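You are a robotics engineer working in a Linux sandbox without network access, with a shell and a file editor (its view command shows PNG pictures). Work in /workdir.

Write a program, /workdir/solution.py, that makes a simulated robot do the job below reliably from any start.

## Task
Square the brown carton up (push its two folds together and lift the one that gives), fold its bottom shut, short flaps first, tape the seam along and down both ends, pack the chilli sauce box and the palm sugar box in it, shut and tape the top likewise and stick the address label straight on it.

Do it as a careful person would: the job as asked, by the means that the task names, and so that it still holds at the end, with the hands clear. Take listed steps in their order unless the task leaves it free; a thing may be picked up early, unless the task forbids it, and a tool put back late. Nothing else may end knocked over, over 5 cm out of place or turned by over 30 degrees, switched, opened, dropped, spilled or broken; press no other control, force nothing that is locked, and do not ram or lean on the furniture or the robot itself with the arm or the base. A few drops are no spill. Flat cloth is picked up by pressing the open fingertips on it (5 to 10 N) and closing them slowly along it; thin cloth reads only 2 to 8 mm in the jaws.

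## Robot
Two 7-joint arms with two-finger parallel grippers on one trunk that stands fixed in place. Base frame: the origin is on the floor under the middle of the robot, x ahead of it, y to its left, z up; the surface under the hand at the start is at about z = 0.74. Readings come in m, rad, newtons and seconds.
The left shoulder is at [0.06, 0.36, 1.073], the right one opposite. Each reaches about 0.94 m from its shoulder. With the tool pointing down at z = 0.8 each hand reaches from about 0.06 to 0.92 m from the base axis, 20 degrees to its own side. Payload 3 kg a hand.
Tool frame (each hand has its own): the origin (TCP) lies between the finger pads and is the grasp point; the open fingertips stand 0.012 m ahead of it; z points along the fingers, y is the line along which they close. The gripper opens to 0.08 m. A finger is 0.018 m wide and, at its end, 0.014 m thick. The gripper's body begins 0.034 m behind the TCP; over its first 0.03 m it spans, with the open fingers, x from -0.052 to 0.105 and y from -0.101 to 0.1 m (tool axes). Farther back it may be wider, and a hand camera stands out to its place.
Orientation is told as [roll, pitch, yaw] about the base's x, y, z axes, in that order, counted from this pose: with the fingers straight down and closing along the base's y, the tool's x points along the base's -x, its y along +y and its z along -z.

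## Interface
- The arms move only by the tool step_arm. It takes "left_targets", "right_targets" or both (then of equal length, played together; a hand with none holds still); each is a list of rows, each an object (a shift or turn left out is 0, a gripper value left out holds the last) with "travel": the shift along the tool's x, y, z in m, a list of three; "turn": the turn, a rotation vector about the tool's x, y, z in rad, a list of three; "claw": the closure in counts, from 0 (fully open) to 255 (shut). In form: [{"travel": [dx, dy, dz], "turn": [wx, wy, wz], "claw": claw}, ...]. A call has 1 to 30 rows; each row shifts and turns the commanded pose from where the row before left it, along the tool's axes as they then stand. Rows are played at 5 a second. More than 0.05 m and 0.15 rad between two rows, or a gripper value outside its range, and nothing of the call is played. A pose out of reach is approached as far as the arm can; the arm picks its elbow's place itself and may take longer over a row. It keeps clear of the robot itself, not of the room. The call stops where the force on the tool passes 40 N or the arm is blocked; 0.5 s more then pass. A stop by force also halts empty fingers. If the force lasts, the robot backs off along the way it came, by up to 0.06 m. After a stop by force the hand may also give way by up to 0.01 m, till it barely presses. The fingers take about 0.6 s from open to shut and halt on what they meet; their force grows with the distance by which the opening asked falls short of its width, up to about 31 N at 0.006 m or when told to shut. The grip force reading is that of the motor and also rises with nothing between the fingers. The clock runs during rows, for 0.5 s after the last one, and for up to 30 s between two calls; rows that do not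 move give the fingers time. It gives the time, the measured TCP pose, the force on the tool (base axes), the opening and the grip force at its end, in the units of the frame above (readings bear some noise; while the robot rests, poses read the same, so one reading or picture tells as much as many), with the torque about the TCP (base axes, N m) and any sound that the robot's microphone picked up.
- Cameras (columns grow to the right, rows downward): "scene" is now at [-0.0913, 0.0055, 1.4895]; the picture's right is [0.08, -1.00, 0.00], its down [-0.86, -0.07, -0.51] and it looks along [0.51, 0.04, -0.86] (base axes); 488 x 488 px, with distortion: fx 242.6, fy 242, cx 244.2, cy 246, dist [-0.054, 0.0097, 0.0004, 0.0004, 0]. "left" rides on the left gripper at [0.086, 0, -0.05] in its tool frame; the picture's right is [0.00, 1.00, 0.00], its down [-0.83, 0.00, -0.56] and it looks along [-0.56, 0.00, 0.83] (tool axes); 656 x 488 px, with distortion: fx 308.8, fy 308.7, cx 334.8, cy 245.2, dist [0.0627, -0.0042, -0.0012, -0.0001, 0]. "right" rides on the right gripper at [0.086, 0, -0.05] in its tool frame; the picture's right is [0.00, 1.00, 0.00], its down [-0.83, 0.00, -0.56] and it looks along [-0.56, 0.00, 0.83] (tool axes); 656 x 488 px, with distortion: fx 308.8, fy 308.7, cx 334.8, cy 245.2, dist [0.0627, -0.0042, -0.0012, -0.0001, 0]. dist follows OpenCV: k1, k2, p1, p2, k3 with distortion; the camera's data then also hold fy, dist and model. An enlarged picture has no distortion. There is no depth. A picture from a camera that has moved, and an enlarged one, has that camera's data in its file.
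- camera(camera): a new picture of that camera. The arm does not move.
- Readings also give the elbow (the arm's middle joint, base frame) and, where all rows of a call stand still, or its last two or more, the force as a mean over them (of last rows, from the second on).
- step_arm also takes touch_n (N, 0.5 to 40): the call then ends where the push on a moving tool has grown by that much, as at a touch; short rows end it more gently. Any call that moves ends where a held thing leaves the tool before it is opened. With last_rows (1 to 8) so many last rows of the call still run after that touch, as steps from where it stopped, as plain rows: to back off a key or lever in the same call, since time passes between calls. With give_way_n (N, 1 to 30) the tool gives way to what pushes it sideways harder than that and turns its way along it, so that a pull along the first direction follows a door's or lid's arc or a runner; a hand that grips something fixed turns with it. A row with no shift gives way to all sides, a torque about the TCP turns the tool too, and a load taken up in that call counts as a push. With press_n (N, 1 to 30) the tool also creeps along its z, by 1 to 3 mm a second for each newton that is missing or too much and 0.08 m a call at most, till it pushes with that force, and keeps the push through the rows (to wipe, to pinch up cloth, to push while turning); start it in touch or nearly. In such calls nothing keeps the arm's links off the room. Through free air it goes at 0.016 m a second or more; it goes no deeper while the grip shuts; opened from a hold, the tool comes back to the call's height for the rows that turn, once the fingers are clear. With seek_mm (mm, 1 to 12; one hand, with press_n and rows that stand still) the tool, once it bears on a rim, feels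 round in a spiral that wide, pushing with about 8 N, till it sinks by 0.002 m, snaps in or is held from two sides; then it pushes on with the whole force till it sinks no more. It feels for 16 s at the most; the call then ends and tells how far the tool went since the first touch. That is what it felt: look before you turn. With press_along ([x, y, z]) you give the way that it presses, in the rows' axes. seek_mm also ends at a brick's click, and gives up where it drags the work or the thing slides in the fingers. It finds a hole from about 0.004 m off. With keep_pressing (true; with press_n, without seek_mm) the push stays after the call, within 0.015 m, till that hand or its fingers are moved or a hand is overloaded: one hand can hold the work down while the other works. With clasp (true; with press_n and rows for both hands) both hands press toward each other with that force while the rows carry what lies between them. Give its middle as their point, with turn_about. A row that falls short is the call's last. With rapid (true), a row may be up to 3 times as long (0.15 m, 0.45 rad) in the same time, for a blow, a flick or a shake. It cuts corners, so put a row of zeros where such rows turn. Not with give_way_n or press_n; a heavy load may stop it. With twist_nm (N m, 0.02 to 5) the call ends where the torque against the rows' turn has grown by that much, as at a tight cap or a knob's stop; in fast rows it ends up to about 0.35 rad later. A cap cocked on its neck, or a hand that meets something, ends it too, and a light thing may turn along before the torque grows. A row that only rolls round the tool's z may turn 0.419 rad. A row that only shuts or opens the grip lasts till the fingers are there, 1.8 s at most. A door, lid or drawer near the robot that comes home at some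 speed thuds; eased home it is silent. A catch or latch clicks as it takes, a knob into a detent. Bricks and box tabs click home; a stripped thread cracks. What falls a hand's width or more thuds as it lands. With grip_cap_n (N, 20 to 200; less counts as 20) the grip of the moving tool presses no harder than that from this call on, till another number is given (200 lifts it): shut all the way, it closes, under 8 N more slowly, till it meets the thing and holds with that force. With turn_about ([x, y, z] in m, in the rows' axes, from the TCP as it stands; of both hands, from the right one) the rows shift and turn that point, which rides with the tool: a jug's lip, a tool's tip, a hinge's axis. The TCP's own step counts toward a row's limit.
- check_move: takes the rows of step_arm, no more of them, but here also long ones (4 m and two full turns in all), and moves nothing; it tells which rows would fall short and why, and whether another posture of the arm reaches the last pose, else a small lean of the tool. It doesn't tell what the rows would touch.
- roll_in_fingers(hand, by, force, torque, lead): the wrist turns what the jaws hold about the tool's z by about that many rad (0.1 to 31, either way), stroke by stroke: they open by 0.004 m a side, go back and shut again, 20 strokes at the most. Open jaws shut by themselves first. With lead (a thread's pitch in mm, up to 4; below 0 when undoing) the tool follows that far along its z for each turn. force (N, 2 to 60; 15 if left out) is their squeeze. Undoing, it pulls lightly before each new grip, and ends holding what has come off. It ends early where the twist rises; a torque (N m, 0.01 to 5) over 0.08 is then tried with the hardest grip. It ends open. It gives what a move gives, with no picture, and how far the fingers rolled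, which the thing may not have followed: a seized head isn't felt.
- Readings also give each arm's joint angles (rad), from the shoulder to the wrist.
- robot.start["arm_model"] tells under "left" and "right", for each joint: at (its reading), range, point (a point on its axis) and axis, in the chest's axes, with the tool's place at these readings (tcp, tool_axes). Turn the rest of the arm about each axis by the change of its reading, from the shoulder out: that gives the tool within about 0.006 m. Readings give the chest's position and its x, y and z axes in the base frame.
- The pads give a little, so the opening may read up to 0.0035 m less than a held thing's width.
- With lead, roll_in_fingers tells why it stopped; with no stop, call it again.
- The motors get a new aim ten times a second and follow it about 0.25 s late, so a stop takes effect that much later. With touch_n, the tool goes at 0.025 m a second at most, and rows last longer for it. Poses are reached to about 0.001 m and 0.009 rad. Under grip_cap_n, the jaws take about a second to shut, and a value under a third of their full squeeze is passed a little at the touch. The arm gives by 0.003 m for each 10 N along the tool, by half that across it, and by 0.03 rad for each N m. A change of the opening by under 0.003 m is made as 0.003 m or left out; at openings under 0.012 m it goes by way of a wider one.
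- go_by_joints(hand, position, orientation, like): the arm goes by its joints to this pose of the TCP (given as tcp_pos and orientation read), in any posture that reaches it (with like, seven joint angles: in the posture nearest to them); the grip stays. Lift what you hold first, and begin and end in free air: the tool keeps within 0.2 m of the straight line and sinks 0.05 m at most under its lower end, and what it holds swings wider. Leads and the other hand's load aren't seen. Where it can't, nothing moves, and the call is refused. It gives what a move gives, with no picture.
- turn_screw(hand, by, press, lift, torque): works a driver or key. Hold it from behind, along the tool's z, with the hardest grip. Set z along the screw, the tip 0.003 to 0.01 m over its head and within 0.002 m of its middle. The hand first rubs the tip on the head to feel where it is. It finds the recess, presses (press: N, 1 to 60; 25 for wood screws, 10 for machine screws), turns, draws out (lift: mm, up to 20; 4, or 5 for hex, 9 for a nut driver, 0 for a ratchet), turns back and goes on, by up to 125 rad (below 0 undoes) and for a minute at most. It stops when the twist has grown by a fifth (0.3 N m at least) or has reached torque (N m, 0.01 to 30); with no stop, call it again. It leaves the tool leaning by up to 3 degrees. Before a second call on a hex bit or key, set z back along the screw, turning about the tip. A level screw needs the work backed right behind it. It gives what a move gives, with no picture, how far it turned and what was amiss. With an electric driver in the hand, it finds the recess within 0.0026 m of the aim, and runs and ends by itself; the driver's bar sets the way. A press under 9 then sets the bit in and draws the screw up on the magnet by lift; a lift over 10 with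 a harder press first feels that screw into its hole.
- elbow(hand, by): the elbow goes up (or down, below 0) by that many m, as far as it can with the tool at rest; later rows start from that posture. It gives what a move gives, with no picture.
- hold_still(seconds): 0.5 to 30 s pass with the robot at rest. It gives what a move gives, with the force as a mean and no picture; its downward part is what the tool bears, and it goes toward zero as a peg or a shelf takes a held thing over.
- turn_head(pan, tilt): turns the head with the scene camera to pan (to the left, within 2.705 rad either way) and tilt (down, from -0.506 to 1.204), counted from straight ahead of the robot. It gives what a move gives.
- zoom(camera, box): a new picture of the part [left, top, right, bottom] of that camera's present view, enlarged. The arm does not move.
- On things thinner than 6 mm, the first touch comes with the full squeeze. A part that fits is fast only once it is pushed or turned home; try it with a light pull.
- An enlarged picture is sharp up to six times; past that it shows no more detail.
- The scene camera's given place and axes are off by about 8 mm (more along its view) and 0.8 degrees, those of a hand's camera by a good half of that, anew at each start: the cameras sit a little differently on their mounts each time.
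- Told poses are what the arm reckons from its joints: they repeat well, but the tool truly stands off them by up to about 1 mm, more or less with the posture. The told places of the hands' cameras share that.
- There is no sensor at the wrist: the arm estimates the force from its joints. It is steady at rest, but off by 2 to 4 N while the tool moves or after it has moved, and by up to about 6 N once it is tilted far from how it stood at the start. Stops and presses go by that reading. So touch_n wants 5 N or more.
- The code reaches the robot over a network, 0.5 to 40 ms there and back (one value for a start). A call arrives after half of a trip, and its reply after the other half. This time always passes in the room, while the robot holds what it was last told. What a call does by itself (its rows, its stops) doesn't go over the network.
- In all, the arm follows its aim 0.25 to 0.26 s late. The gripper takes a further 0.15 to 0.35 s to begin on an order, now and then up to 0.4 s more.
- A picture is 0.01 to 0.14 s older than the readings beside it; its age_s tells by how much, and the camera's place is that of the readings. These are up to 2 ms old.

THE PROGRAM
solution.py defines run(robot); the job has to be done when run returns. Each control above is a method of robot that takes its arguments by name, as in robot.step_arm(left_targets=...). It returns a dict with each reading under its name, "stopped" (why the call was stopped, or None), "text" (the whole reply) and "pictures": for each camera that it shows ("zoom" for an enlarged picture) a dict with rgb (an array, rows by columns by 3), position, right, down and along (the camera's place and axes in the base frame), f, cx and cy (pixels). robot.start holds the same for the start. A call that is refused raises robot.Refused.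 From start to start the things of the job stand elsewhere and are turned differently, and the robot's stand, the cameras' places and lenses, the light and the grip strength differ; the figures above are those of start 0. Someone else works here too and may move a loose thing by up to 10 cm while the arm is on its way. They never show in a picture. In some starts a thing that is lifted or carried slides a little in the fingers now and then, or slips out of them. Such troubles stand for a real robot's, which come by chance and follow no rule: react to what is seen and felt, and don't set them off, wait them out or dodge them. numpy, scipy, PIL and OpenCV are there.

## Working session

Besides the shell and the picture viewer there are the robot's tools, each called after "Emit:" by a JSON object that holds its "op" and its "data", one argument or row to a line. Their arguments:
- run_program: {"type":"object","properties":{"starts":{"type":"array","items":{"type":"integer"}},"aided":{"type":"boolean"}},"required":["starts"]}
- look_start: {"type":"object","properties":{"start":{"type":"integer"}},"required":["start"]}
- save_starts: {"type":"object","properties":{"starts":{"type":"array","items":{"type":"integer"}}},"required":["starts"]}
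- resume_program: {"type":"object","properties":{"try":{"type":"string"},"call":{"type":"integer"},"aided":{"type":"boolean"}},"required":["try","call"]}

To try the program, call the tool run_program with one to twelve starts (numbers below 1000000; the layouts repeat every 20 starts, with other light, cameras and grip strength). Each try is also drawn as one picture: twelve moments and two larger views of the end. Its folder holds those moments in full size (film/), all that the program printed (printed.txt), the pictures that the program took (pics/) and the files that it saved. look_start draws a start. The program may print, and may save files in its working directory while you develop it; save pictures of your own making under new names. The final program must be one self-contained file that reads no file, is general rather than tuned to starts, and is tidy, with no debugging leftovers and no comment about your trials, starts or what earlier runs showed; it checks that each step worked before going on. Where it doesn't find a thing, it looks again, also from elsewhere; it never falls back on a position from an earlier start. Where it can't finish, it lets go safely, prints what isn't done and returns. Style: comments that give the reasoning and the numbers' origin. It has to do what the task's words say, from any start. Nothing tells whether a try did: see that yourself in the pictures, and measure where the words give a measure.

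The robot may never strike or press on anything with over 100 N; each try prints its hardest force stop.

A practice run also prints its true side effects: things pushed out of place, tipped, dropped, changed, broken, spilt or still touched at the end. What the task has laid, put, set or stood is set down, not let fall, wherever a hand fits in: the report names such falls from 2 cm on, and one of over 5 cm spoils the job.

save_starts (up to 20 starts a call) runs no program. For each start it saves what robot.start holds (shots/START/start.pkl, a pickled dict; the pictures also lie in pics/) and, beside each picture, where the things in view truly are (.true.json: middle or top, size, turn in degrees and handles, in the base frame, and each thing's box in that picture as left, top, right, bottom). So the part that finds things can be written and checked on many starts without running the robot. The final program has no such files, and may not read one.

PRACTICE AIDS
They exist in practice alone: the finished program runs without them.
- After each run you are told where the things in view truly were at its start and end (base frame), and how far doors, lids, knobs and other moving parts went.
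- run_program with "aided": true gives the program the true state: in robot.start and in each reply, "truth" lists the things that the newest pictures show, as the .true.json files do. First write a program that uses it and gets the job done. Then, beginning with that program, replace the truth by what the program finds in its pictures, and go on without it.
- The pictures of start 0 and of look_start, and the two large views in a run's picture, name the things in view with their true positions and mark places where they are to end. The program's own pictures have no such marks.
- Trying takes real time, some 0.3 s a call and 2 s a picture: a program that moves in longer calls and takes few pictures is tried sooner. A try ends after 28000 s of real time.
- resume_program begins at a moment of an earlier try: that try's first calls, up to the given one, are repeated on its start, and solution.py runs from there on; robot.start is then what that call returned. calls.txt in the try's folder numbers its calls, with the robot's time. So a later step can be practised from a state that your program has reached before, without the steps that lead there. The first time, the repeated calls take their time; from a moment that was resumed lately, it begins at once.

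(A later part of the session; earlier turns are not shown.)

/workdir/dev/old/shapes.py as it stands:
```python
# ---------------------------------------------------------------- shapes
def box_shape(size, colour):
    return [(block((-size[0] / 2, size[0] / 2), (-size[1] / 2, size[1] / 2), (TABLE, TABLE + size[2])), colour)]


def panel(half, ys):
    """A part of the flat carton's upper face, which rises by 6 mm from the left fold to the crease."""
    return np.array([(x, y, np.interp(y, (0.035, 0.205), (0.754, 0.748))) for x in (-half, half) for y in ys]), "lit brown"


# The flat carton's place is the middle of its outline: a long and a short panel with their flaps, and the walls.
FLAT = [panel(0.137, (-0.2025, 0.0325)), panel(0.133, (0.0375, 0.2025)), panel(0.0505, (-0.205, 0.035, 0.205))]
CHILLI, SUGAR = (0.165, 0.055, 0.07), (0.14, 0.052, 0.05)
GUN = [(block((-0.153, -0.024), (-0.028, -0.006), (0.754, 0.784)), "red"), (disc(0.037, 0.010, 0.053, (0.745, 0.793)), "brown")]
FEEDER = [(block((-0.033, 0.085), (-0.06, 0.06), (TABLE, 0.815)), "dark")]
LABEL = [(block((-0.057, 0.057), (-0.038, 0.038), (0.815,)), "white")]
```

```bash
cd /workdir/dev; cat core.py job.py wrap.py
```

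```text
from contextlib import suppress

import cv2
import numpy as np
from scipy import ndimage, optimize
from scipy.spatial.transform import Rotation

X, Y, Z = np.eye(3)
HANDS = ("left", "right")
TABLE = 0.74
TIP = 0.012  # the fingertips stand this far ahead of the TCP
OPEN, SHUT = 0, 255


class Trouble(Exception):
    """A step did not come out as it should."""


class Blocked(Trouble):
    """A hand did not get where it was to go."""


class Short(Blocked):
    """A pose is out of the arm's reach."""


class Slipped(Trouble):
    """The held thing left the fingers."""


# ---------------------------------------------------------------- geometry

def sin(degrees):
    return np.sin(np.radians(degrees))


def cos(degrees):
    return np.cos(np.radians(degrees))


def unit(v):
    return np.asarray(v, float) / np.linalg.norm(v)


def rot(axis, degrees):
    return Rotation.from_rotvec(unit(axis) * np.radians(degrees)).as_matrix()


def wrap(degrees, period=360):
    return (degrees + period / 2) % period - period / 2


def at_height(p, z):
    return np.array([p[0], p[1], z])


def down(yaw=0):
    """Fingers straight down; at yaw 0 they close along y and the camera is on the robot's side."""
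    return rot(Z, yaw) @ np.diag([-1.0, 1.0, -1.0])


def leaning(outward, lean):
    """Wrist leant `lean` degrees toward the level direction `outward`, camera on that side."""
    z = -cos(lean) * Z - sin(lean) * outward
    x = cos(lean) * outward - sin(lean) * Z
    return np.column_stack([x, np.cross(z, x), z])


def claw(opening):
    return int(round(255 * (1 - opening / 0.08)))


def raised(pose, by, *closure):
    return (pose[0] + by * Z, pose[1], *closure)


class Place:
    """A spot on the table with a heading: local x and y are shifted and turned, z stays the height."""
    SLACK = np.array([0.001, 0.001, 0.3])  # changes of about the same weight in a fit

    def __init__(self, x, y, yaw=0.0):
        self.origin = np.array([x, y, 0.0])
        self.yaw = yaw
        self.axes = rot(Z, yaw)

    def __call__(self, *p):
        return self.origin + self.axes @ np.ravel(p)

    def points(self, local):
        return self.origin + local @ self.axes.T

    def local(self, p):
        return (np.asarray(p) - self.origin) @ self.axes

    def way(self, poses):
        return [(self(p), self.axes @ R, *rest) for p, R, *rest in poses]

    def toward(self, other, share):
        spot = self.origin + share * (other.origin - self.origin)
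        return Place(*spot[:2], self.yaw + share * (other.yaw - self.yaw))

    def changed(self, x, y, yaw):
        return Place(self.origin[0] + x, self.origin[1] + y, self.yaw + yaw)

    def moved(self, x, y):
        return Place(*self(x, y, 0)[:2], self.yaw)

    def turned(self, degrees):
        return self.changed(0, 0, degrees)

    def near(self, other, distance, degrees):
        return np.linalg.norm(self.origin - other.origin) < distance and abs(wrap(self.yaw - other.yaw)) < degrees

    def __repr__(self):
        return f"({self.origin[0]:.4f}, {self.origin[1]:.4f}, {self.yaw:.1f} deg)"


# ---------------------------------------------------------------- motion
REST = {"left": (np.array([0.42, 0.33, 1.08]), down()), "right": (np.array([0.45, -0.52, 1.14]), down())}
ELBOW_UP = (0, -0.1, 0, 2.4, 0, 0.85, 0)


class Arms:
    """Turns poses in the base frame into the relative rows of step_arm."""

    def __init__(self, robot):
        self.robot = robot
        self.reading = robot.start
        self.aim = {hand: self.pose(hand) for hand in HANDS}

    def pose(self, hand):
        turn = Rotation.from_euler("xyz", self.reading[hand + "_orientation"]).as_matrix()
        return np.array(self.reading[hand + "_tcp_pos"]), turn @ down()

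    def force(self, hand):
        return np.array(self.reading[hand + "_contact_force"])

    def width(self, hand):
        return self.reading[hand + "_width"]

    def holds(self, hand):
        return self.reading[hand + "_finger_force"] > 10 and self.width(hand) > 0.01

    def heard(self, sound):
        return any(sound in line for line in self.reading["text"].splitlines() if line.startswith("heard"))

    def move(self, left=None, right=None, step=0.045, turn=0.14, **options):
        """Go through the poses (position, axes[, claw]) in straight lines, both hands in step.

        `step` (m) and `turn` (rad) are the longest row, at 5 rows a second.  Returns True where
        an asked-for touch ended the move; any other stop, or falling short, raises Trouble.
        """
        ways = {hand: way if isinstance(way, list) else [way]
                for hand, way in zip(HANDS, (left, right)) if way is not None}
        rows = {hand: [] for hand in ways}
        poses = {hand: [self.aim[hand]] for hand in ways}
        for goals in zip(*ways.values()):
            legs = []
            for hand, goal in zip(ways, goals):
                p, R = poses[hand][-1]
                legs.append((hand, p, R, goal[0] - p, Rotation.from_matrix(R.T @ goal[1]).as_rotvec(), goal[2:]))
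            count = max(max(np.linalg.norm(leg[3]) / step, np.linalg.norm(leg[4]) / turn) for leg in legs)
            count = max(1, int(np.ceil(count - 1e-6)))
            for hand, p, R, shift, spin, closure in legs:
                for i in range(1, count + 1):
                    row = {"travel": (poses[hand][-1][1].T @ shift / count).tolist(), "turn": (spin / count).tolist()}
                    if closure and i == 1:
                        row["claw"] = int(closure[0])
                    rows[hand].append(row)
                    poses[hand].append((p + shift * i / count, R @ Rotation.from_rotvec(spin * i / count).as_matrix()))
        total = len(next(iter(rows.values())))
        for first in range(0, total, 30):
            for hand in ways:
                self.aim[hand] = poses[hand][min(first + 30, total)]
            reading = self.robot.step_arm(**{hand + "_targets": rows[hand][first:first + 30] for hand in ways}, **options)
            if self.take(reading, ways, "touch_n" in options):
                return True
        return False

    def take(self, reading, moved, touching=False):
        """Note a call's reply.  After a stop, or a pose out of reach, the rows go on from where the hand is."""
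        self.reading, stopped = reading, reading["stopped"]
        short = {hand: line for hand in moved for line in reading["text"].splitlines()
                 if line.startswith(hand + " hand out of reach") and self.off_aim(hand, 0.003)}
        for hand in HANDS:
            if hand in short or stopped:
                self.aim[hand] = self.pose(hand)
        if stopped and "left the tool" in stopped:
            raise Slipped(stopped)
        if stopped and not touching:
            raise Blocked(stopped)
        if short:
            raise Short(" ".join(short.values()))
        return bool(stopped)

    def swing(self, hand, pose, like):
        """Go by the joints, into the posture nearest to `like`, so that what follows starts well within their range."""
        turn = Rotation.from_matrix(pose[1] @ down().T).as_euler("xyz")
        try:
            reading = self.robot.go_by_joints(hand=hand, position=pose[0].tolist(), orientation=turn.tolist(), like=list(like))
        except self.robot.Refused as refusal:
            raise Trouble(str(refusal))
        self.take(reading, [hand])
        self.aim[hand] = self.pose(hand)

    def off_aim(self, hand, distance):
        (p, R), (aim_p, aim_R) = self.pose(hand), self.aim[hand]
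        return np.linalg.norm(p - aim_p) > distance or Rotation.from_matrix(R.T @ aim_R).magnitude() > 10 * distance

    def go(self, hand, way, **options):
        return self.move(**{hand: way}, **options)

    def shifted(self, hand, by, *closure):
        p, R = self.aim[hand]
        return (p + by, R, *closure)

    def shift(self, hand, by, **options):
        return self.go(hand, self.shifted(hand, by), **options)

    def grip(self, hand, closure, **options):
        self.take(self.robot.step_arm(**{hand + "_targets": [{"claw": int(closure)}]}, **options), [hand])
        return self.width(hand)

    def rest(self, seconds=0.5):
        self.take(self.robot.hold_still(seconds=seconds), [])

    def withdraw(self, *hands):
        """Straight up over everything on the table, then out of the head's view."""
        for hand in hands or HANDS:
            p, R = self.aim[hand]
            if np.linalg.norm(p - REST[hand][0]) > 0.005:
                if p[2] < 1.05:
                    with suppress(Short):
                        self.go(hand, (at_height(p, 1.05), R))
                self.swing(hand, REST[hand], ELBOW_UP)
# ---------------------------------------------------------------- the job
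class Job:
    def __init__(self, robot):
        self.robot, self.arms = robot, Arms(robot)
        self.flat = Thing("flat carton", [FLAT], range(-90, 90, 4), [FLAT_ROUGH])
        self.gun = Thing("tape gun", [GUN, GUN_OVER, GUN_ON_ROLL, GUN_ON_ROLLER], range(-180, 180, 6),
                         [GUN, GUN_OVER, ON_ROLL_ROUGH, ON_ROLLER_ROUGH])
        self.label = Thing("address label", [LABEL], range(-60, 61, 5))
        self.chilli, self.sugar = Box("chilli sauce box", CHILLI, "red"), Box("palm sugar box", SUGAR, "yellow")
        self.eyes = self.work = self.carton = self.gun_home = None

    def steps(self):
        return [("make room for the carton", self.prepare),
                ("square the carton up", self.square_up),
                ("fold its bottom shut", lambda: self.shut(RIM_BOTTOM_UP)),
                ("tape its bottom", lambda: self.tape(RIM_BOTTOM_UP)),
                ("turn it upright", self.turn_upright),
                ("pack the chilli sauce box", lambda: self.pack(self.chilli, 1, 18, 0.8205)),
                ("pack the palm sugar box", lambda: self.pack(self.sugar, -1, 9, 0.808)),
                ("fold its top shut", lambda: self.shut(RIM_UPRIGHT)),
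                ("tape its top", lambda: self.tape(RIM_UPRIGHT)),
                ("stick the label on", self.stick_label)]

    def see_carton(self, shape, state, near=None):
        self.arms.withdraw()
        self.carton = self.eyes.locate(shape, Sleeve(near) if near else self.carton, state)

    def see_held_carton(self, rim):
        self.carton = self.eyes.locate(shut_shape(rim), self.carton, "shut", in_view=0.6)

    def prepare(self):
        self.arms.withdraw()
        self.eyes = Eyes(self.robot, self.arms)
        self.eyes.calibrate(self.flat)
        self.make_room()

    def make_room(self):
        """Park the boxes and slide the carton to the work place, one at a time, looking afresh after each."""
        eyes = self.eyes
        for _ in range(8):
            for thing in (self.flat, self.gun, self.label, self.chilli, self.sugar):
                eyes.find(thing)
            self.gun_home = self.gun.place
            fixed = footprint(FEEDER, self.label.place) + self.gun.footprint()
            best = choose_work_place(eyes.front, fixed)
            if not (self.work and self.work.near(best, 0.025, 6)):
                self.work = best
            goal = self.work.moved(0, -0.085)  # the flat carton's middle, with its lower long wall on the work place
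            way = [footprint(FLAT_ROUGH, self.flat.place.toward(goal, share))[0] for share in np.linspace(0, 1, 5)]
            for box, other, room in ((self.sugar, self.chilli, WORK_ROOM), (self.chilli, self.sugar, WORK_ROOM + WRIST_ROOM)):
                taken = placed(self.work, room) + way
                if gap(box.footprint(), taken) < 0.005:
                    spot = choose_parking(box, taken, fixed + other.footprint(), eyes.front, eyes.left)
                    if not box.place.near(spot, 0.02, 180):
                        with suppress(Slipped):
                            park_box(self.arms, eyes, box, spot)
                        self.arms.withdraw("left")
                        break
            else:
                if self.flat.place.near(goal, 0.008, 2):
                    return
                slide_flat(self.arms, self.flat.place, goal)
                self.arms.withdraw()
        raise Trouble("the work place does not come clear")

    def square_up(self):
        for _ in range(3):
            crease = self.flat.place.moved(0, -0.035)  # between the two lower walls
            if take_folds(self.arms, crease):
                break
            self.arms.withdraw()
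            self.make_room()
        else:
            raise Trouble("the folds do not come between the hands")
        open_sleeve(self.arms, crease)
        self.carton = Sleeve(self.flat.place.moved(0, 0.06), 17, lying=True)
        self.see_carton(LYING, "opened")
        stand_bottom_up(self.arms, self.carton, self.work)
        self.see_carton(open_shape(RIM_BOTTOM_UP), "standing on its flaps", self.work)
        spread(self.arms, self.carton, RIM_BOTTOM_UP, both=False)
        self.see_carton(open_shape(RIM_BOTTOM_UP, (0, 45)), "standing with its far flap spread")

    def shut(self, rim):
        shut_flaps(self.arms, self.carton, rim, both=rim == RIM_UPRIGHT)
        self.arms.withdraw("right")
        self.see_held_carton(rim)

    def tape(self, rim):
        """One strip up the right end and along the seam; then the carton is turned round for the other end."""
        shape = shut_shape(rim)
        self.strip(rim, 0.112)
        self.see_carton(shape, "held shut by the tape")
        turn_round(self.arms, self.carton, self.work, rim + BOARD)
        self.see_carton(shape, "turned round", self.work)
        hold_seam(self.arms, self.carton, rim, 0.004)
        self.strip(rim, -0.06)
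        self.see_carton(shape, "held shut by the tape")

    def strip(self, rim, until):
        """Lay a strip while the left hand holds the flaps; where it fails, another goes over it."""
        arms, eyes = self.arms, self.eyes
        for _ in range(8):
            with suppress(Slipped):
                self.fetch_gun()
                grip = see_grip(arms, eyes)
                if grip.along > -0.115:  # else it has slid too far, and is taken afresh
                    lay_strip(arms, self.carton, rim, grip, until)
                    grip = see_grip(arms, eyes)
                put_gun(arms, self.gun_home, self.carton.yaw, grip)
            self.tidy_gun()
            self.see_held_carton(rim)
            if tape_lies(arms, eyes, self.carton, rim, 0.105):
                return
            hold_seam(arms, self.carton, rim, 0.003)
        raise Trouble("the tape does not lie along the seam")

    def fetch_gun(self):
        left_at = self.gun.place
        grip_gun(self.arms, self.eyes, self.gun)
        if not self.gun.place.near(left_at, 0.02, 10):  # someone has put it elsewhere, and there it shall stay
            self.gun_home = self.gun.place
        self.arms.go("right", raising_way(self.gun.place, self.carton.yaw, Grip())[1:], step=0.03)

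    def tidy_gun(self):
        for _ in range(8):
            self.arms.grip("right", OPEN, grip_cap_n=200)
            self.arms.withdraw("right")
            if self.eyes.find(self.gun, ["right"]).near(self.gun_home, 0.02, 10) and self.gun.shape is GUN:
                return
            with suppress(Slipped, Blocked):
                right_gun(self.arms, self.eyes, self.gun, self.gun_home)
        raise Trouble("the gun does not come back to its place")

    def turn_upright(self):
        stand_upright(self.arms, self.carton, self.work)
        self.see_carton(open_shape(RIM_UPRIGHT), "upright", self.work)
        spread(self.arms, self.carton, RIM_UPRIGHT, both=True)
        self.see_carton(open_shape(RIM_UPRIGHT, (45, 45)), "upright with its flaps spread")

    def pack(self, box, *how):
        for _ in range(4):
            self.eyes.find(box)
            with suppress(Slipped):
                pack_box(self.arms, self.eyes, box, self.carton, *how)
            done = packed(self.arms, self.eyes, box, self.carton)
            self.see_carton(open_shape(RIM_UPRIGHT, (45, 45)), "upright with its flaps spread")
            if done:
                return
        raise Trouble(f"the {box.name} is not in the carton")

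    def stick_label(self):
        arms, eyes, top = self.arms, self.eyes, RIM_UPRIGHT + BOARD
        room = placed(eyes.find(self.label), LABEL_ROOM)
        clear = next(place for y in np.arange(0, 1, 0.01) for place in [self.carton.changed(0, -y, 0)]
                     if gap(footprint(shut_shape(RIM_UPRIGHT), place), room) > 0.01)
        if not clear.near(self.carton, 0.005, 1):
            swivel(arms, self.carton, clear, HALF_LONG + BOARD, top)
            self.see_carton(shut_shape(RIM_UPRIGHT), "clear of the feeder", clear)
        for _ in range(3):
            spot = self.carton.moved(0.045, 0).turned(-90)  # on the far flap, which carries all of it
            with suppress(Slipped):
                take_label(arms, eyes, self.label)
                lay_label(arms, spot, top)
                press_label(arms, spot, top)
            self.see_carton(shut_shape(RIM_UPRIGHT), "shut")
            slant = label_slant(eyes, self.carton.moved(0.045, 0).turned(-90), top)
            if slant is not None:
                if slant > 5:
                    raise Trouble(f"the label lies {slant:.0f} degrees askew")
                return
            eyes.find(self.label)
        raise Trouble("the label does not come off the feeder")

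    def let_go(self):
        """Lower what a hand still holds till it stands; then open the hands and draw them away."""
        for hand in HANDS:
            with suppress(Trouble, self.robot.Refused):
                if self.arms.holds(hand):
                    p, R = self.arms.aim[hand]
                    self.arms.go(hand, (at_height(p, TABLE + 0.025), R), step=0.005, touch_n=6)
                self.arms.grip(hand, OPEN)
                self.arms.withdraw(hand)


def run(robot):
    job = Job(robot)
    steps = job.steps()
    for done, (_, step) in enumerate(steps):
        try:
            step()
        except (Trouble, robot.Refused) as trouble:
            job.let_go()
            print(f"Stopped, since {trouble}.  Not done: {'; '.join(name for name, _ in steps[done:])}.")
            return
    print("The carton is packed, taped and labelled.")
# ---- development wrapper
import sys, pickle, time, traceback
LOG=open('trace.txt','w'); TRUTH={}; SNAP=set()
def where():
    return [(f.name,f.lineno) for f in traceback.extract_stack() if f.name not in ('g','where','move','go','shift','grip','rest','swing','take','<lambda>','look','close_up','w') and f.filename==where.__code__.co_filename][2:]
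class Spy:
    def __init__(s,r): s.r=r; s.start=r.start; s.Refused=r.Refused; s.n=0; s.last=''; s.T={}; s.t=0
    def __getattr__(s,k):
        f=getattr(s.r,k)
        def g(**kw):
            o=f(**kw); s.n+=1; W=where(); tag='/'.join(w[0] for w in W[-2:-1])+' %s:%d'%(W[-1] if W else ('',0)); s.t=o.get('t',s.t)
            if o.get('pictures') and o.get('truth'): s.T={t['name']:t for t in o['truth']}; TRUTH[s.n]=(tag,s.T)
            l=[x for x in o.get('text','').splitlines() if 'stops so far' in x]; h=[x for x in o.get('text','').splitlines() if x.startswith('heard')]
            if 'left_tcp_pos' in o and not o.get('pictures'):
                print(s.n,'%.0f'%s.t,k[:4],tag,*['%s%s F%s w%.4f q%s'%(c[0],np.round(o[c+'_tcp_pos'],3),np.round(o[c+'_contact_force']),o[c+'_width'],np.round(o[c+'_joint angles'],1)) for c in HANDS if c+'_targets' in kw or kw.get('hand')==c],o.get('stopped') or '',*h,file=LOG,flush=True)
            else: print(s.n,k,tag,kw.get('camera'),file=LOG,flush=True)
            if (o.get('stopped') and not ('touch_n' in kw and 'as much as was asked' in o['stopped'])) or (l and l[0]!=s.last and ': 0' not in l[0]): print('SPY',s.n,tag,o.get('stopped'),l)
            if any('thud' in x for x in h): print('SPY',s.n,tag,h)
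            if l: s.last=l[0]
            if W and W[-1][0] in SNAP and k=='step_arm': s.n+=1; s.r.zoom(camera='scene',box=[130,130,330,330])
            return o
        return g
def true_place(T,name):
    if name=='carton':
        t=T.get('brown carton'); P=lambda n:T.get('brown carton %s wall'%n,{}).get('centre')
        if not t: return
        yaw=wrap(t['yaw']+90-15,180)+15
        if t['centre'][2]<0.75: c=t['centre']
        elif P('back'): c=(np.array(P('back'))+t['centre'])/2
        elif P('left') and P('right'): c=(np.array(P('left'))+P('right'))/2
        else: return
        return Place(*c[:2],yaw)
    t=T.get({'flat carton':'brown carton','tape gun':'red tape gun'}.get(name,name))
    if t:
        P=Place(*t['centre'][:2],t['yaw']+(90 if name in('flat carton','address label') else 0))
        return P.moved(0,-0.085) if name=='flat carton' else P
def err(spy,name,P):
    Q=true_place(spy.T,name)
    return '%s %s'%(name.split()[-1 if 'box' not in name else 0],P)+(' err %.1f %.1f %.1f'%(*Q.local(P.origin)[:2]*1000,wrap(P.yaw-Q.yaw,180)) if Q else '')
_fit=fit; SH=[0]
def fit(*a,**k):
    r=_fit(*a,**k); SH[0]=r[0].share=r[1]; return r
def hook(cls,name,say):
    f=getattr(cls,name) if cls else globals()[name]
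    def w(*a,**k):
        r=f(*a,**k); say(r,*a,**k); return r
    setattr(cls,name,w) if cls else globals().__setitem__(name,w)
def run(robot):
    np.set_printoptions(suppress=True,linewidth=250); spy=Spy(robot); t0=time.time()
    def note(*a): print('#',*a,file=LOG,flush=True)
    hook(Eyes,'find',lambda r,e,t,*a:note('find',err(spy,t.name,r),'%.2f'%SH[0]))
    hook(Eyes,'approach',lambda r,e,h,t,l:note('approach',err(spy,t.name,r),'%.2f'%SH[0]))
    _loc=Eyes.locate
    def loc(e,s,p,st,**k):
        try: return _loc(e,s,p,st,**k)
        except Trouble:
            Q=true_place(spy.T,'carton'); print('LOCATE FAILED',spy.n,st,'%.2f'%SH[0],Q)
            if not Q: raise
            return Sleeve(Q,p.skew,p.lying)
    Eyes.locate=loc
    hook(Eyes,'locate',lambda r,e,s,p,st,**k:note('locate',st,err(spy,'carton',r),'skew %.1f'%r.skew,'%.2f'%getattr(r,'share',0)))
    hook(Eyes,'calibrate',lambda r,e,t:note('calibrate',err(spy,t.name,t.place),'edges %.3f %.3f'%(e.front,e.left)))
    hook(None,'see_grip',lambda r,*a:note('grip %.4f %.1f'%(r.along,r.slant)))
    hook(None,'choose_work_place',lambda r,*a:note('work',r))
    hook(None,'label_slant',lambda r,*a:print('label slant',r))
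    hook(None,'tape_lies',lambda r,*a:r or print('TAPE NOT SEEN',spy.n))
    hook(None,'packed',lambda r,*a:r or print('NOT PACKED',spy.n))
    job=Job(spy); steps=job.steps()
    try:
        first=resume(job,spy) if 'resume' in globals() else 0
        if 'extra' in globals(): extra(job,spy)
        for i,(name,step) in list(enumerate(steps+[('end',None)]))[first:]:
            pickle.dump(dict(mounts=job.eyes and job.eyes.mounts,edges=job.eyes and (job.eyes.front,job.eyes.left),**{k:p and (*p.origin[:2],p.yaw) for k,p in dict(work=job.work,carton=job.carton,gun=job.gun.place,flat=job.flat.place).items()}),open('state%d.pkl'%i,'wb'))
            note('STEP',i,name,'call',spy.n)
            if i>=min(LAST,len(steps)): break
            step()
        print('done t=%.0f calls %d real %.0f'%(spy.t,spy.n,time.time()-t0))
    except Trouble as e:
        print('TROUBLE call',spy.n,e,[(f.name,f.lineno) for f in traceback.extract_tb(e.__traceback__)][1:])
        spy.zoom(camera='scene',box=[100,100,400,400]); job.let_go()
    finally: pickle.dump(TRUTH,open('truth.pkl','wb'))
LAST=99
```

```bash
cd /workdir/dev; cat sight.py shapes.py plan.py
```

```text
# ---------------------------------------------------------------- pictures
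# Hue is the angle of (log R/G, log G/B) against the grey table, in degrees.
HUES = {"red": (-45, 28), "brown": (33, 68), "lit brown": (33, 68), "yellow": (66, 120), "warm": (-45, 68)}
CELL = 0.004


class Picture:
    """A camera's picture; `mount` is the shift (m) and turn (rad) of the true camera against the told one."""

    def __init__(self, data, mount):
        self.mount = mount
        self.position = np.array(data["position"])
        self.axes = np.column_stack([data[axis] for axis in ("right", "down", "along")])
        self.focal = np.array([data["f"], data.get("fy", data["f"])])
        self.middle = np.array([data["cx"], data["cy"]])
        self.lens = data.get("dist", np.zeros(4))[:4]
        self.size = np.array(data["rgb"].shape[1::-1])
        rgb = cv2.GaussianBlur(data["rgb"].astype(np.float32), (0, 0), 0.7) + 4
        self.chroma = -np.diff(np.log(rgb), axis=2)
        self.warmth = (rgb[..., 0] - rgb[..., 2]) / (rgb[..., 0] + rgb[..., 2])
        self.light = rgb.mean(2)
        self.glare = np.clip((self.light - 170) / 50, 0, 1)
        # Colours are told against the table, which fills the plainer half of the space before the robot.
        pixels = self.project(grid(np.arange(0.4, 0.85, 0.01), np.arange(-0.75, 0.35, 0.01), TABLE))
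        pixels = pixels[self.holds(pixels)].astype(int)
        chroma, light = self.chroma[pixels[:, 1], pixels[:, 0]], self.light[pixels[:, 1], pixels[:, 0]]
        plain = np.argsort(chroma.sum(1))[:len(pixels) // 2]
        self.grey, self.table_light = (np.median(chroma[plain], 0), np.median(light[plain])) if len(plain) else (0, 128)
        self.grey_warmth = np.tanh(np.sum(self.grey) / 2)

    def project(self, points):
        p = ((points - self.position) @ self.axes - self.mount[:3]) @ Rotation.from_rotvec(self.mount[3:]).as_matrix()
        depth = np.maximum(p[..., 2], 0.01)
        x, y = p[..., 0] / depth, p[..., 1] / depth
        k1, k2, p1, p2 = self.lens
        r2 = np.minimum(x * x + y * y, 4)
        bulge = 1 + k1 * r2 + k2 * r2 * r2
        return self.middle + self.focal * np.stack([x * bulge + 2 * p1 * x * y + p2 * (r2 + 2 * x * x),
                                                    y * bulge + 2 * p2 * x * y + p1 * (r2 + 2 * y * y)], -1)

    def scale(self, points):
        """Pixels per metre at these points."""
        return self.focal[0] / np.maximum((points - self.position) @ self.axes[:, 2], 0.01)

    def holds(self, pixels):
        return np.all((pixels >= 1) & (pixels < self.size - 2), -1)

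    def read(self, image, pixels):
        return ndimage.map_coordinates(image, [pixels[..., 1], pixels[..., 0]], order=1, mode="nearest")

    def shows(self, colour):
        """Where the picture has this colour, from 0 to 1; glare on the glossy things leaves only a tint."""
        a, b = np.moveaxis(self.chroma - self.grey, 2, 0)
        if colour == "white":
            return np.clip(0.5 + np.log(self.light / self.table_light) / 2, 0, 1) * np.clip(2 - np.hypot(a, b) / 0.2, 0, 1)
        hue, (low, high) = np.degrees(np.arctan2(b, a)), HUES[colour]
        depth = np.hypot(a, b) * (1 if "brown" in colour else 1 + 2 * self.glare)
        return np.clip((depth - 0.14) / 0.12, 0, 1) * ((hue > low) & (hue < high))

    def profiles(self, colour, lines):
        """Along lines of pixels that run out of a thing: a measure that falls by about 1 at its edge."""
        light, warmth = self.read(self.light, lines), self.read(self.warmth, lines) - self.grey_warmth
        if colour == "white":
            return 2 * light / light.max(1, keepdims=True)
        if colour == "lit brown":  # only the upper face counts, not the shaded board below it
            return 4 * warmth * light / light.max(1, keepdims=True)
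        if colour == "brown":
            return 4 * warmth
        # The boxes' white print and stripes belong to them too.
        return np.clip(np.maximum(3 * warmth, 2.5 * np.log(light / light[:, -1:]) - 0.2), 0, 1)


def grid(xs, ys, z):
    return np.stack(np.broadcast_arrays(xs[:, None], ys[None, :], z), -1)


def block(xs, ys, zs):
    return np.array([(x, y, z) for x in xs for y in ys for z in zs])


def disc(x, y, radius, zs):
    return np.array([(x + radius * cos(a), y + radius * sin(a), z) for a in range(0, 360, 15) for z in zs])


def hull(points):
    """Indices of the convex outline of points in a plane, counter-clockwise."""
    return cv2.convexHull(np.float32(points), returnPoints=False)[:, 0]


def depth_in(polygon, points):
    """How far the points lie inside a convex, counter-clockwise polygon (below 0: outside)."""
    sides = np.roll(polygon, -1, 0) - polygon
    inward = np.column_stack([-sides[:, 1], sides[:, 0]]) / np.linalg.norm(sides, axis=1)[:, None]
    return (points @ inward.T - (polygon * inward).sum(1)).min(-1)


# A shape is a list of convex parts (corners, colour) in its own place; a part without a colour only hides others.

def search(picture, shape, xs, ys, yaws):
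    """Up to four places, the best first, where the shape's colours stand out from what is round them."""
    reach = int(max(np.abs(corners[:, :2]).max() for corners, _ in shape) * 1.42 / CELL) + 5
    xs, ys = (np.arange(low - reach * CELL, high + reach * CELL, CELL) for low, high in (xs, ys))
    solids = []
    for corners, colour in shape:
        if colour:
            # A cell is filled if the colour shows at both the part's foot and its top above that cell.
            image = picture.shows(colour)
            levels = [picture.project(grid(xs, ys, z)) for z in (corners[:, 2].min(), corners[:, 2].max())]
            solid = np.min([picture.read(image, px) * picture.holds(px) for px in levels], 0)
            solids.append((corners[hull(corners[:, :2])], np.float32(solid)))
    cells = grid(*[np.arange(-reach, reach + 1) * CELL] * 2, 0)
    scores = np.zeros((len(yaws), len(xs) - 2 * reach, len(ys) - 2 * reach))
    for score, yaw in zip(scores, yaws):
        for foot, solid in solids:
            depth = depth_in(foot[:, :2], (cells @ rot(Z, yaw))[..., :2])
            inside, ring = depth > 0.001, (depth < -0.004) & (depth > -0.016)
            score += cv2.matchTemplate(solid, np.float32(inside / inside.sum() - ring / ring.sum()), cv2.TM_CCORR) / len(solids)
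    best = scores.max(0)
    peaks = np.argwhere((best == ndimage.maximum_filter(best, 35)) & (best > 0.15))
    return [Place(xs[i + reach], ys[j + reach], yaws[scores[:, i, j].argmax()])
            for i, j in sorted(peaks, key=lambda peak: -best[tuple(peak)])[:4]]


def outline(picture, shape, place):
    """Points 4 mm apart on the shape's outline in the picture, their outward normals there and their colours."""
    rings = []
    for corners, _ in shape:
        pixels = picture.project(place.points(corners))
        order = hull(pixels)
        rings.append((corners[order], pixels[order]))
    points, normals, colours = [], [], []
    for (corners, pixels), (_, colour) in zip(rings, shape):
        for a, b, side in zip(corners, np.roll(corners, -1, 0), np.roll(pixels, -1, 0) - pixels) if colour else ():
            count = round(np.linalg.norm(b - a) / CELL)
            if count < 2 or not side.any():
                continue
            along, normal = a + (b - a) * (np.arange(count)[:, None] + 0.5) / count, unit([side[1], -side[0]])
            seen, out = picture.project(place.points(along)), picture.scale(place.points(along))[:, None] * normal
            free = picture.holds(seen)
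            for other in (ring for _, ring in rings if ring is not pixels):
                free &= (depth_in(other, seen + 0.0005 * out) < 0) & (depth_in(other, seen + 0.008 * out) < 0)
            points += list(along[free])
            normals += [normal] * free.sum()
            colours += [colour] * free.sum()
    return np.reshape(points, (-1, 3)), np.reshape(normals, (-1, 2)), np.array(colours)


class Edges:
    """Where the picture has the steepest edge within `reach` (m) of each point of a shape's outline."""

    def __init__(self, picture, shape, place, reach):
        points, normals, colours = outline(picture, shape, place)
        self.picture, self.count = picture, len(points)
        pixels, scale = picture.project(place.points(points)), picture.scale(place.points(points))
        steps = np.linspace(-1.25, 1.25, 41) * np.maximum(reach * scale, 3)[:, None]
        lines = pixels[:, None] + steps[..., None] * normals[:, None]
        profile = np.zeros(steps.shape)
        for colour in set(colours):
            profile[colours == colour] = picture.profiles(colour, lines[colours == colour])
        fall = -ndimage.gaussian_filter1d(profile, 1.5, axis=1, order=1, mode="nearest")
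        rows, peak = np.arange(len(points)), 4 + fall[:, 4:-4].argmax(1)
        before, top, after = (fall[rows, peak + i] for i in (-1, 0, 1))
        offset = steps[rows, peak] + (steps[:, 1] - steps[:, 0]) * (after - before) / np.maximum(2 * (2 * top - before - after), 1e-6)
        contrast = profile[rows, np.maximum(peak - 8, 0)] - profile[rows, np.minimum(peak + 8, 40)]
        found = (contrast > 0.2) & (top >= before) & (top >= after)
        self.points, self.normals, self.scale = points[found], normals[found], scale[found]
        self.pixels = (pixels + offset[:, None] * normals)[found]

    def misses(self, place):
        """How far (m) the outline at this place lies from the edges found."""
        return ((self.picture.project(place.points(self.points)) - self.pixels) * self.normals).sum(1) / self.scale

    def hits(self, place):
        return np.sum(np.abs(self.misses(place)) < 0.0025)


def fit(pictures, shape, place, reaches=(0.012, 0.006, 0.004)):
    """Move the shape onto its edges in the pictures; also gives the share of the outline that then lies on one."""
    for reach in reaches:
        edges = [Edges(picture, shape, place, reach) for picture in pictures]

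        def misses(change):
            # The weak pull toward the start settles what the edges leave open.
            return np.concatenate([e.misses(place.changed(*change * place.SLACK)) for e in edges] + [3e-5 * change])

        place = place.changed(*optimize.least_squares(misses, 0 * place.SLACK, loss="cauchy", f_scale=reach / 4).x * place.SLACK)
    return place, sum(e.hits(place) for e in edges) / max(sum(e.count for e in edges), 20)


def adjust(views, shape, place):
    """Find the cameras' mounts, and with them the shape's true place, from views (camera, picture, place seen)."""
    cameras = {camera: picture.mount for camera, picture, _ in views}
    # The stated errors of the mounts (8 mm and 0.8 degrees; hands: 0.6 of that) weigh against edges good to 3 mm,
    # since the points along one edge err together.
    spread = np.concatenate([np.repeat((0.008, 0.014), 3) * (1 if camera == "scene" else 0.6) for camera in cameras])
    edges = [Edges(picture, shape, seen, 0.01) for _, picture, seen in views]
    values = np.concatenate([[*place.origin[:2], place.yaw], *cameras.values()])

    def misses(values):
        for mount, part in zip(cameras.values(), values[3:].reshape(-1, 6)):
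            mount[:] = part
        return np.concatenate([e.misses(Place(*values[:3])) for e in edges] + [0.003 * values[3:] / spread])

    for reach in (0.01, 0.005, 0.004):
        values = optimize.least_squares(misses, values, loss="soft_l1", f_scale=reach / 4, x_scale="jac").x
        misses(values)
        edges = [Edges(picture, shape, Place(*values[:3]), max(reach / 2, 0.004)) for _, picture, _ in views]
    return Place(*values[:3]), min(e.hits(Place(*values[:3])) / max(e.count, 20) for e in edges)


def table_edges(picture):
    """x of the table's front edge, where it gets darker, and y of its left one, where the grey gives way to wood."""
    xs, ys = np.arange(0.15, 0.65, 0.002), np.arange(-0.45, 0.2, 0.005)
    light = np.log(np.median(picture.read(picture.light, picture.project(grid(xs, ys, TABLE))), 1))
    # Before the top's edge come 15 mm of its shaded side, then the darker floor.
    front = xs[20 + np.argmax(2 * light[22:] - light[18:-4] - light[:-22] - np.abs(light[22:] - np.log(picture.table_light)))]
    xs, ys = front + np.arange(0.03, 0.35, 0.005), np.arange(0, 0.75, 0.002)
    warm = picture.read(picture.warmth, picture.project(grid(xs, ys, TABLE))) > picture.grey_warmth + 0.1
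    return front, ys[np.cumsum(warm.mean(0) - 0.6).argmin()] - 0.01
# ---------------------------------------------------------------- the things' shapes, measured in pictures
def box_shape(size, colour):
    return [(block((-size[0] / 2, size[0] / 2), (-size[1] / 2, size[1] / 2), (TABLE, TABLE + size[2])), colour)]


def panel(half, ys):
    """A part of the flat carton's upper face, which rises by 6 mm from the left fold to the crease."""
    return np.array([(x, y, np.interp(y, (0.035, 0.205), (0.754, 0.748))) for x in (-half, half) for y in ys]), "lit brown"


# The flat carton's place is the middle of its outline: a long and a short panel with their flaps, and the walls.
FLAT = [panel(0.137, (-0.2025, 0.0325)), panel(0.133, (0.0375, 0.2025)), panel(0.0505, (-0.2042, 0.035, 0.2042))]
FLAT_ROUGH = [panel(0.135, (-0.204, 0.204))]
CHILLI, SUGAR = (0.165, 0.055, 0.07), (0.14, 0.052, 0.05)
GUN_MID = 0.769
GUN = [(block((-0.153, -0.024), (-0.028, -0.006), (0.754, 0.784)), "red"), (disc(0.037, 0.010, 0.053, (0.745, 0.793)), "brown")]
# Fallen on its other face, it lies as if turned end over end, with its plate over much of the roll.
GUN_OVER = [(block((0.024, 0.153), (-0.028, -0.006), (0.745, 0.773)), "red"), (disc(-0.035, 0.010, 0.053, (0.743, 0.791)), "brown"),
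            (np.array([(-0.14, -0.057, 0.796), (0.043, -0.032, 0.796), (0.043, 0.023, 0.796), (-0.062, 0.023, 0.796)]), None)]


def gun_on_edge(side, pitch):
    """The gun standing on its handle's end and the roll (`side` 1) or the roller (-1), its plate toward -`side` y."""
    roller = np.vstack([disc(0.1415, -0.0495, 0.012, (0.74, 0.793)), block((0.037,), (-0.04, 0.06), (0.745, 0.793))])
    parts = [(corners - GUN_MID * Z) @ (rot(Y, -pitch) @ rot(X, -90 * side)).T for corners in (GUN[0][0], GUN[1][0], roller)]
    return [(corners + (TABLE - parts[0][:, 2].min()) * Z, colour) for corners, colour in zip(parts, ("red", "brown", None))]


GUN_ON_ROLL, GUN_ON_ROLLER = gun_on_edge(1, 21), gun_on_edge(-1, 6.5)
# To search for, upright blocks: the sloping handle in two pieces, and the roll.
ON_ROLL_ROUGH, ON_ROLLER_ROUGH = (
    [(block(xs, (-0.015, 0.015), (z - 0.013, z + 0.013)), "red") for xs, z in zip(((-0.147, -0.105), (-0.105, -0.06)), heights)]
    + [(block((-0.01, 0.09), (-0.024, 0.024), (0.765, 0.825)), "warm")] for heights in ((0.759, 0.775), (0.754, 0.759)))
# The feeder is told in its label's place.
FEEDER_TOP = 0.815
FEEDER = [(block((-0.033, 0.085), (-0.06, 0.06), (TABLE, FEEDER_TOP)), None)]
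LABEL = [(block((-0.057, 0.057), (-0.038, 0.038), (FEEDER_TOP,)), "white")]
# ---------------------------------------------------------------- room on the table
def patch(xs, ys):
    return block(xs, ys, (TABLE,))[[0, 2, 3, 1]]


def footprint(shape, place):
    """The shape's parts seen from above, as convex polygons."""
    return [place.points(corners[hull(corners[:, :2])]) for corners, _ in shape]


def gap(these, those):
    """The least room between two lists of convex polygons (below 0: they overlap)."""
    def apart(a, b):
        sides = np.roll(a, -1, 0) - a
        outward = np.column_stack([sides[:, 1], -sides[:, 0]]) / np.linalg.norm(sides, axis=1)[:, None]
        return ((b @ outward.T).min(0) - (a * outward).sum(1)).max()

    return min(max(apart(a[:, :2], b[:, :2]), apart(b[:, :2], a[:, :2])) for a in these for b in those)


# What the carton, the hands and the left wrist sweep round the work place, lower than the other things' tops.
WORK_ROOM = [patch((-0.15, 0.15), (-0.295, 0.25)), patch((-0.105, 0.105), (-0.345, 0.31))]
WRIST_ROOM = [patch((-0.06, 0.1), (0.31, 0.46))]
# What the left hand and its camera sweep before the label, in the label's place.
LABEL_ROOM = [patch((-0.2, 0), (-0.05, 0.115))]


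def placed(place, polygons):
    return [place.points(polygon) for polygon in polygons]


def choose_work_place(front, fixed):
    """Near the table's front edge, and as near as `fixed` things allow to where both arms have most range in their joints."""
    def cost(place):
        room = gap(placed(place, WORK_ROOM + WRIST_ROOM), fixed)
        return abs(place.origin[0] - 0.5) + abs(place.origin[1] + 0.08) + 0.004 * abs(place.yaw - 15) + 20 * max(0.015 - room, 0)

    # The standing carton's near corner lies 0.12 before its middle.
    return min((Place(front + x, y, yaw) for x in (0.135, 0.15) for y in np.arange(-0.34, 0.02, 0.01) for yaw in (5, 10, 15, 20)), key=cost)


def choose_parking(box, taken, others, front, left):
    """The nearest spot at the table's left end that is clear of `taken` and leaves room for the fingers beside the `others`."""
    def cost(place):
        foot, fingers = footprint(box.shape, place), [place.points(patch((-0.02, 0.02), (-0.06, 0.06)))]
        room = min(gap(foot, taken + others), gap(fingers, others) + 0.01, foot[0][:, 0].min() - front, left - foot[0][:, 1].max())
        return np.linalg.norm(place.origin - box.place.origin) + 0.001 * abs(place.yaw + 45) + 20 * max(0.025 - room, 0)

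    return min((Place(front + x, left - y, yaw) for x in np.arange(0.04, 0.35, 0.015) for y in np.arange(0.04, 0.25, 0.015)
                for yaw in (-90, -60, -30, 0, 15)), key=cost)
```

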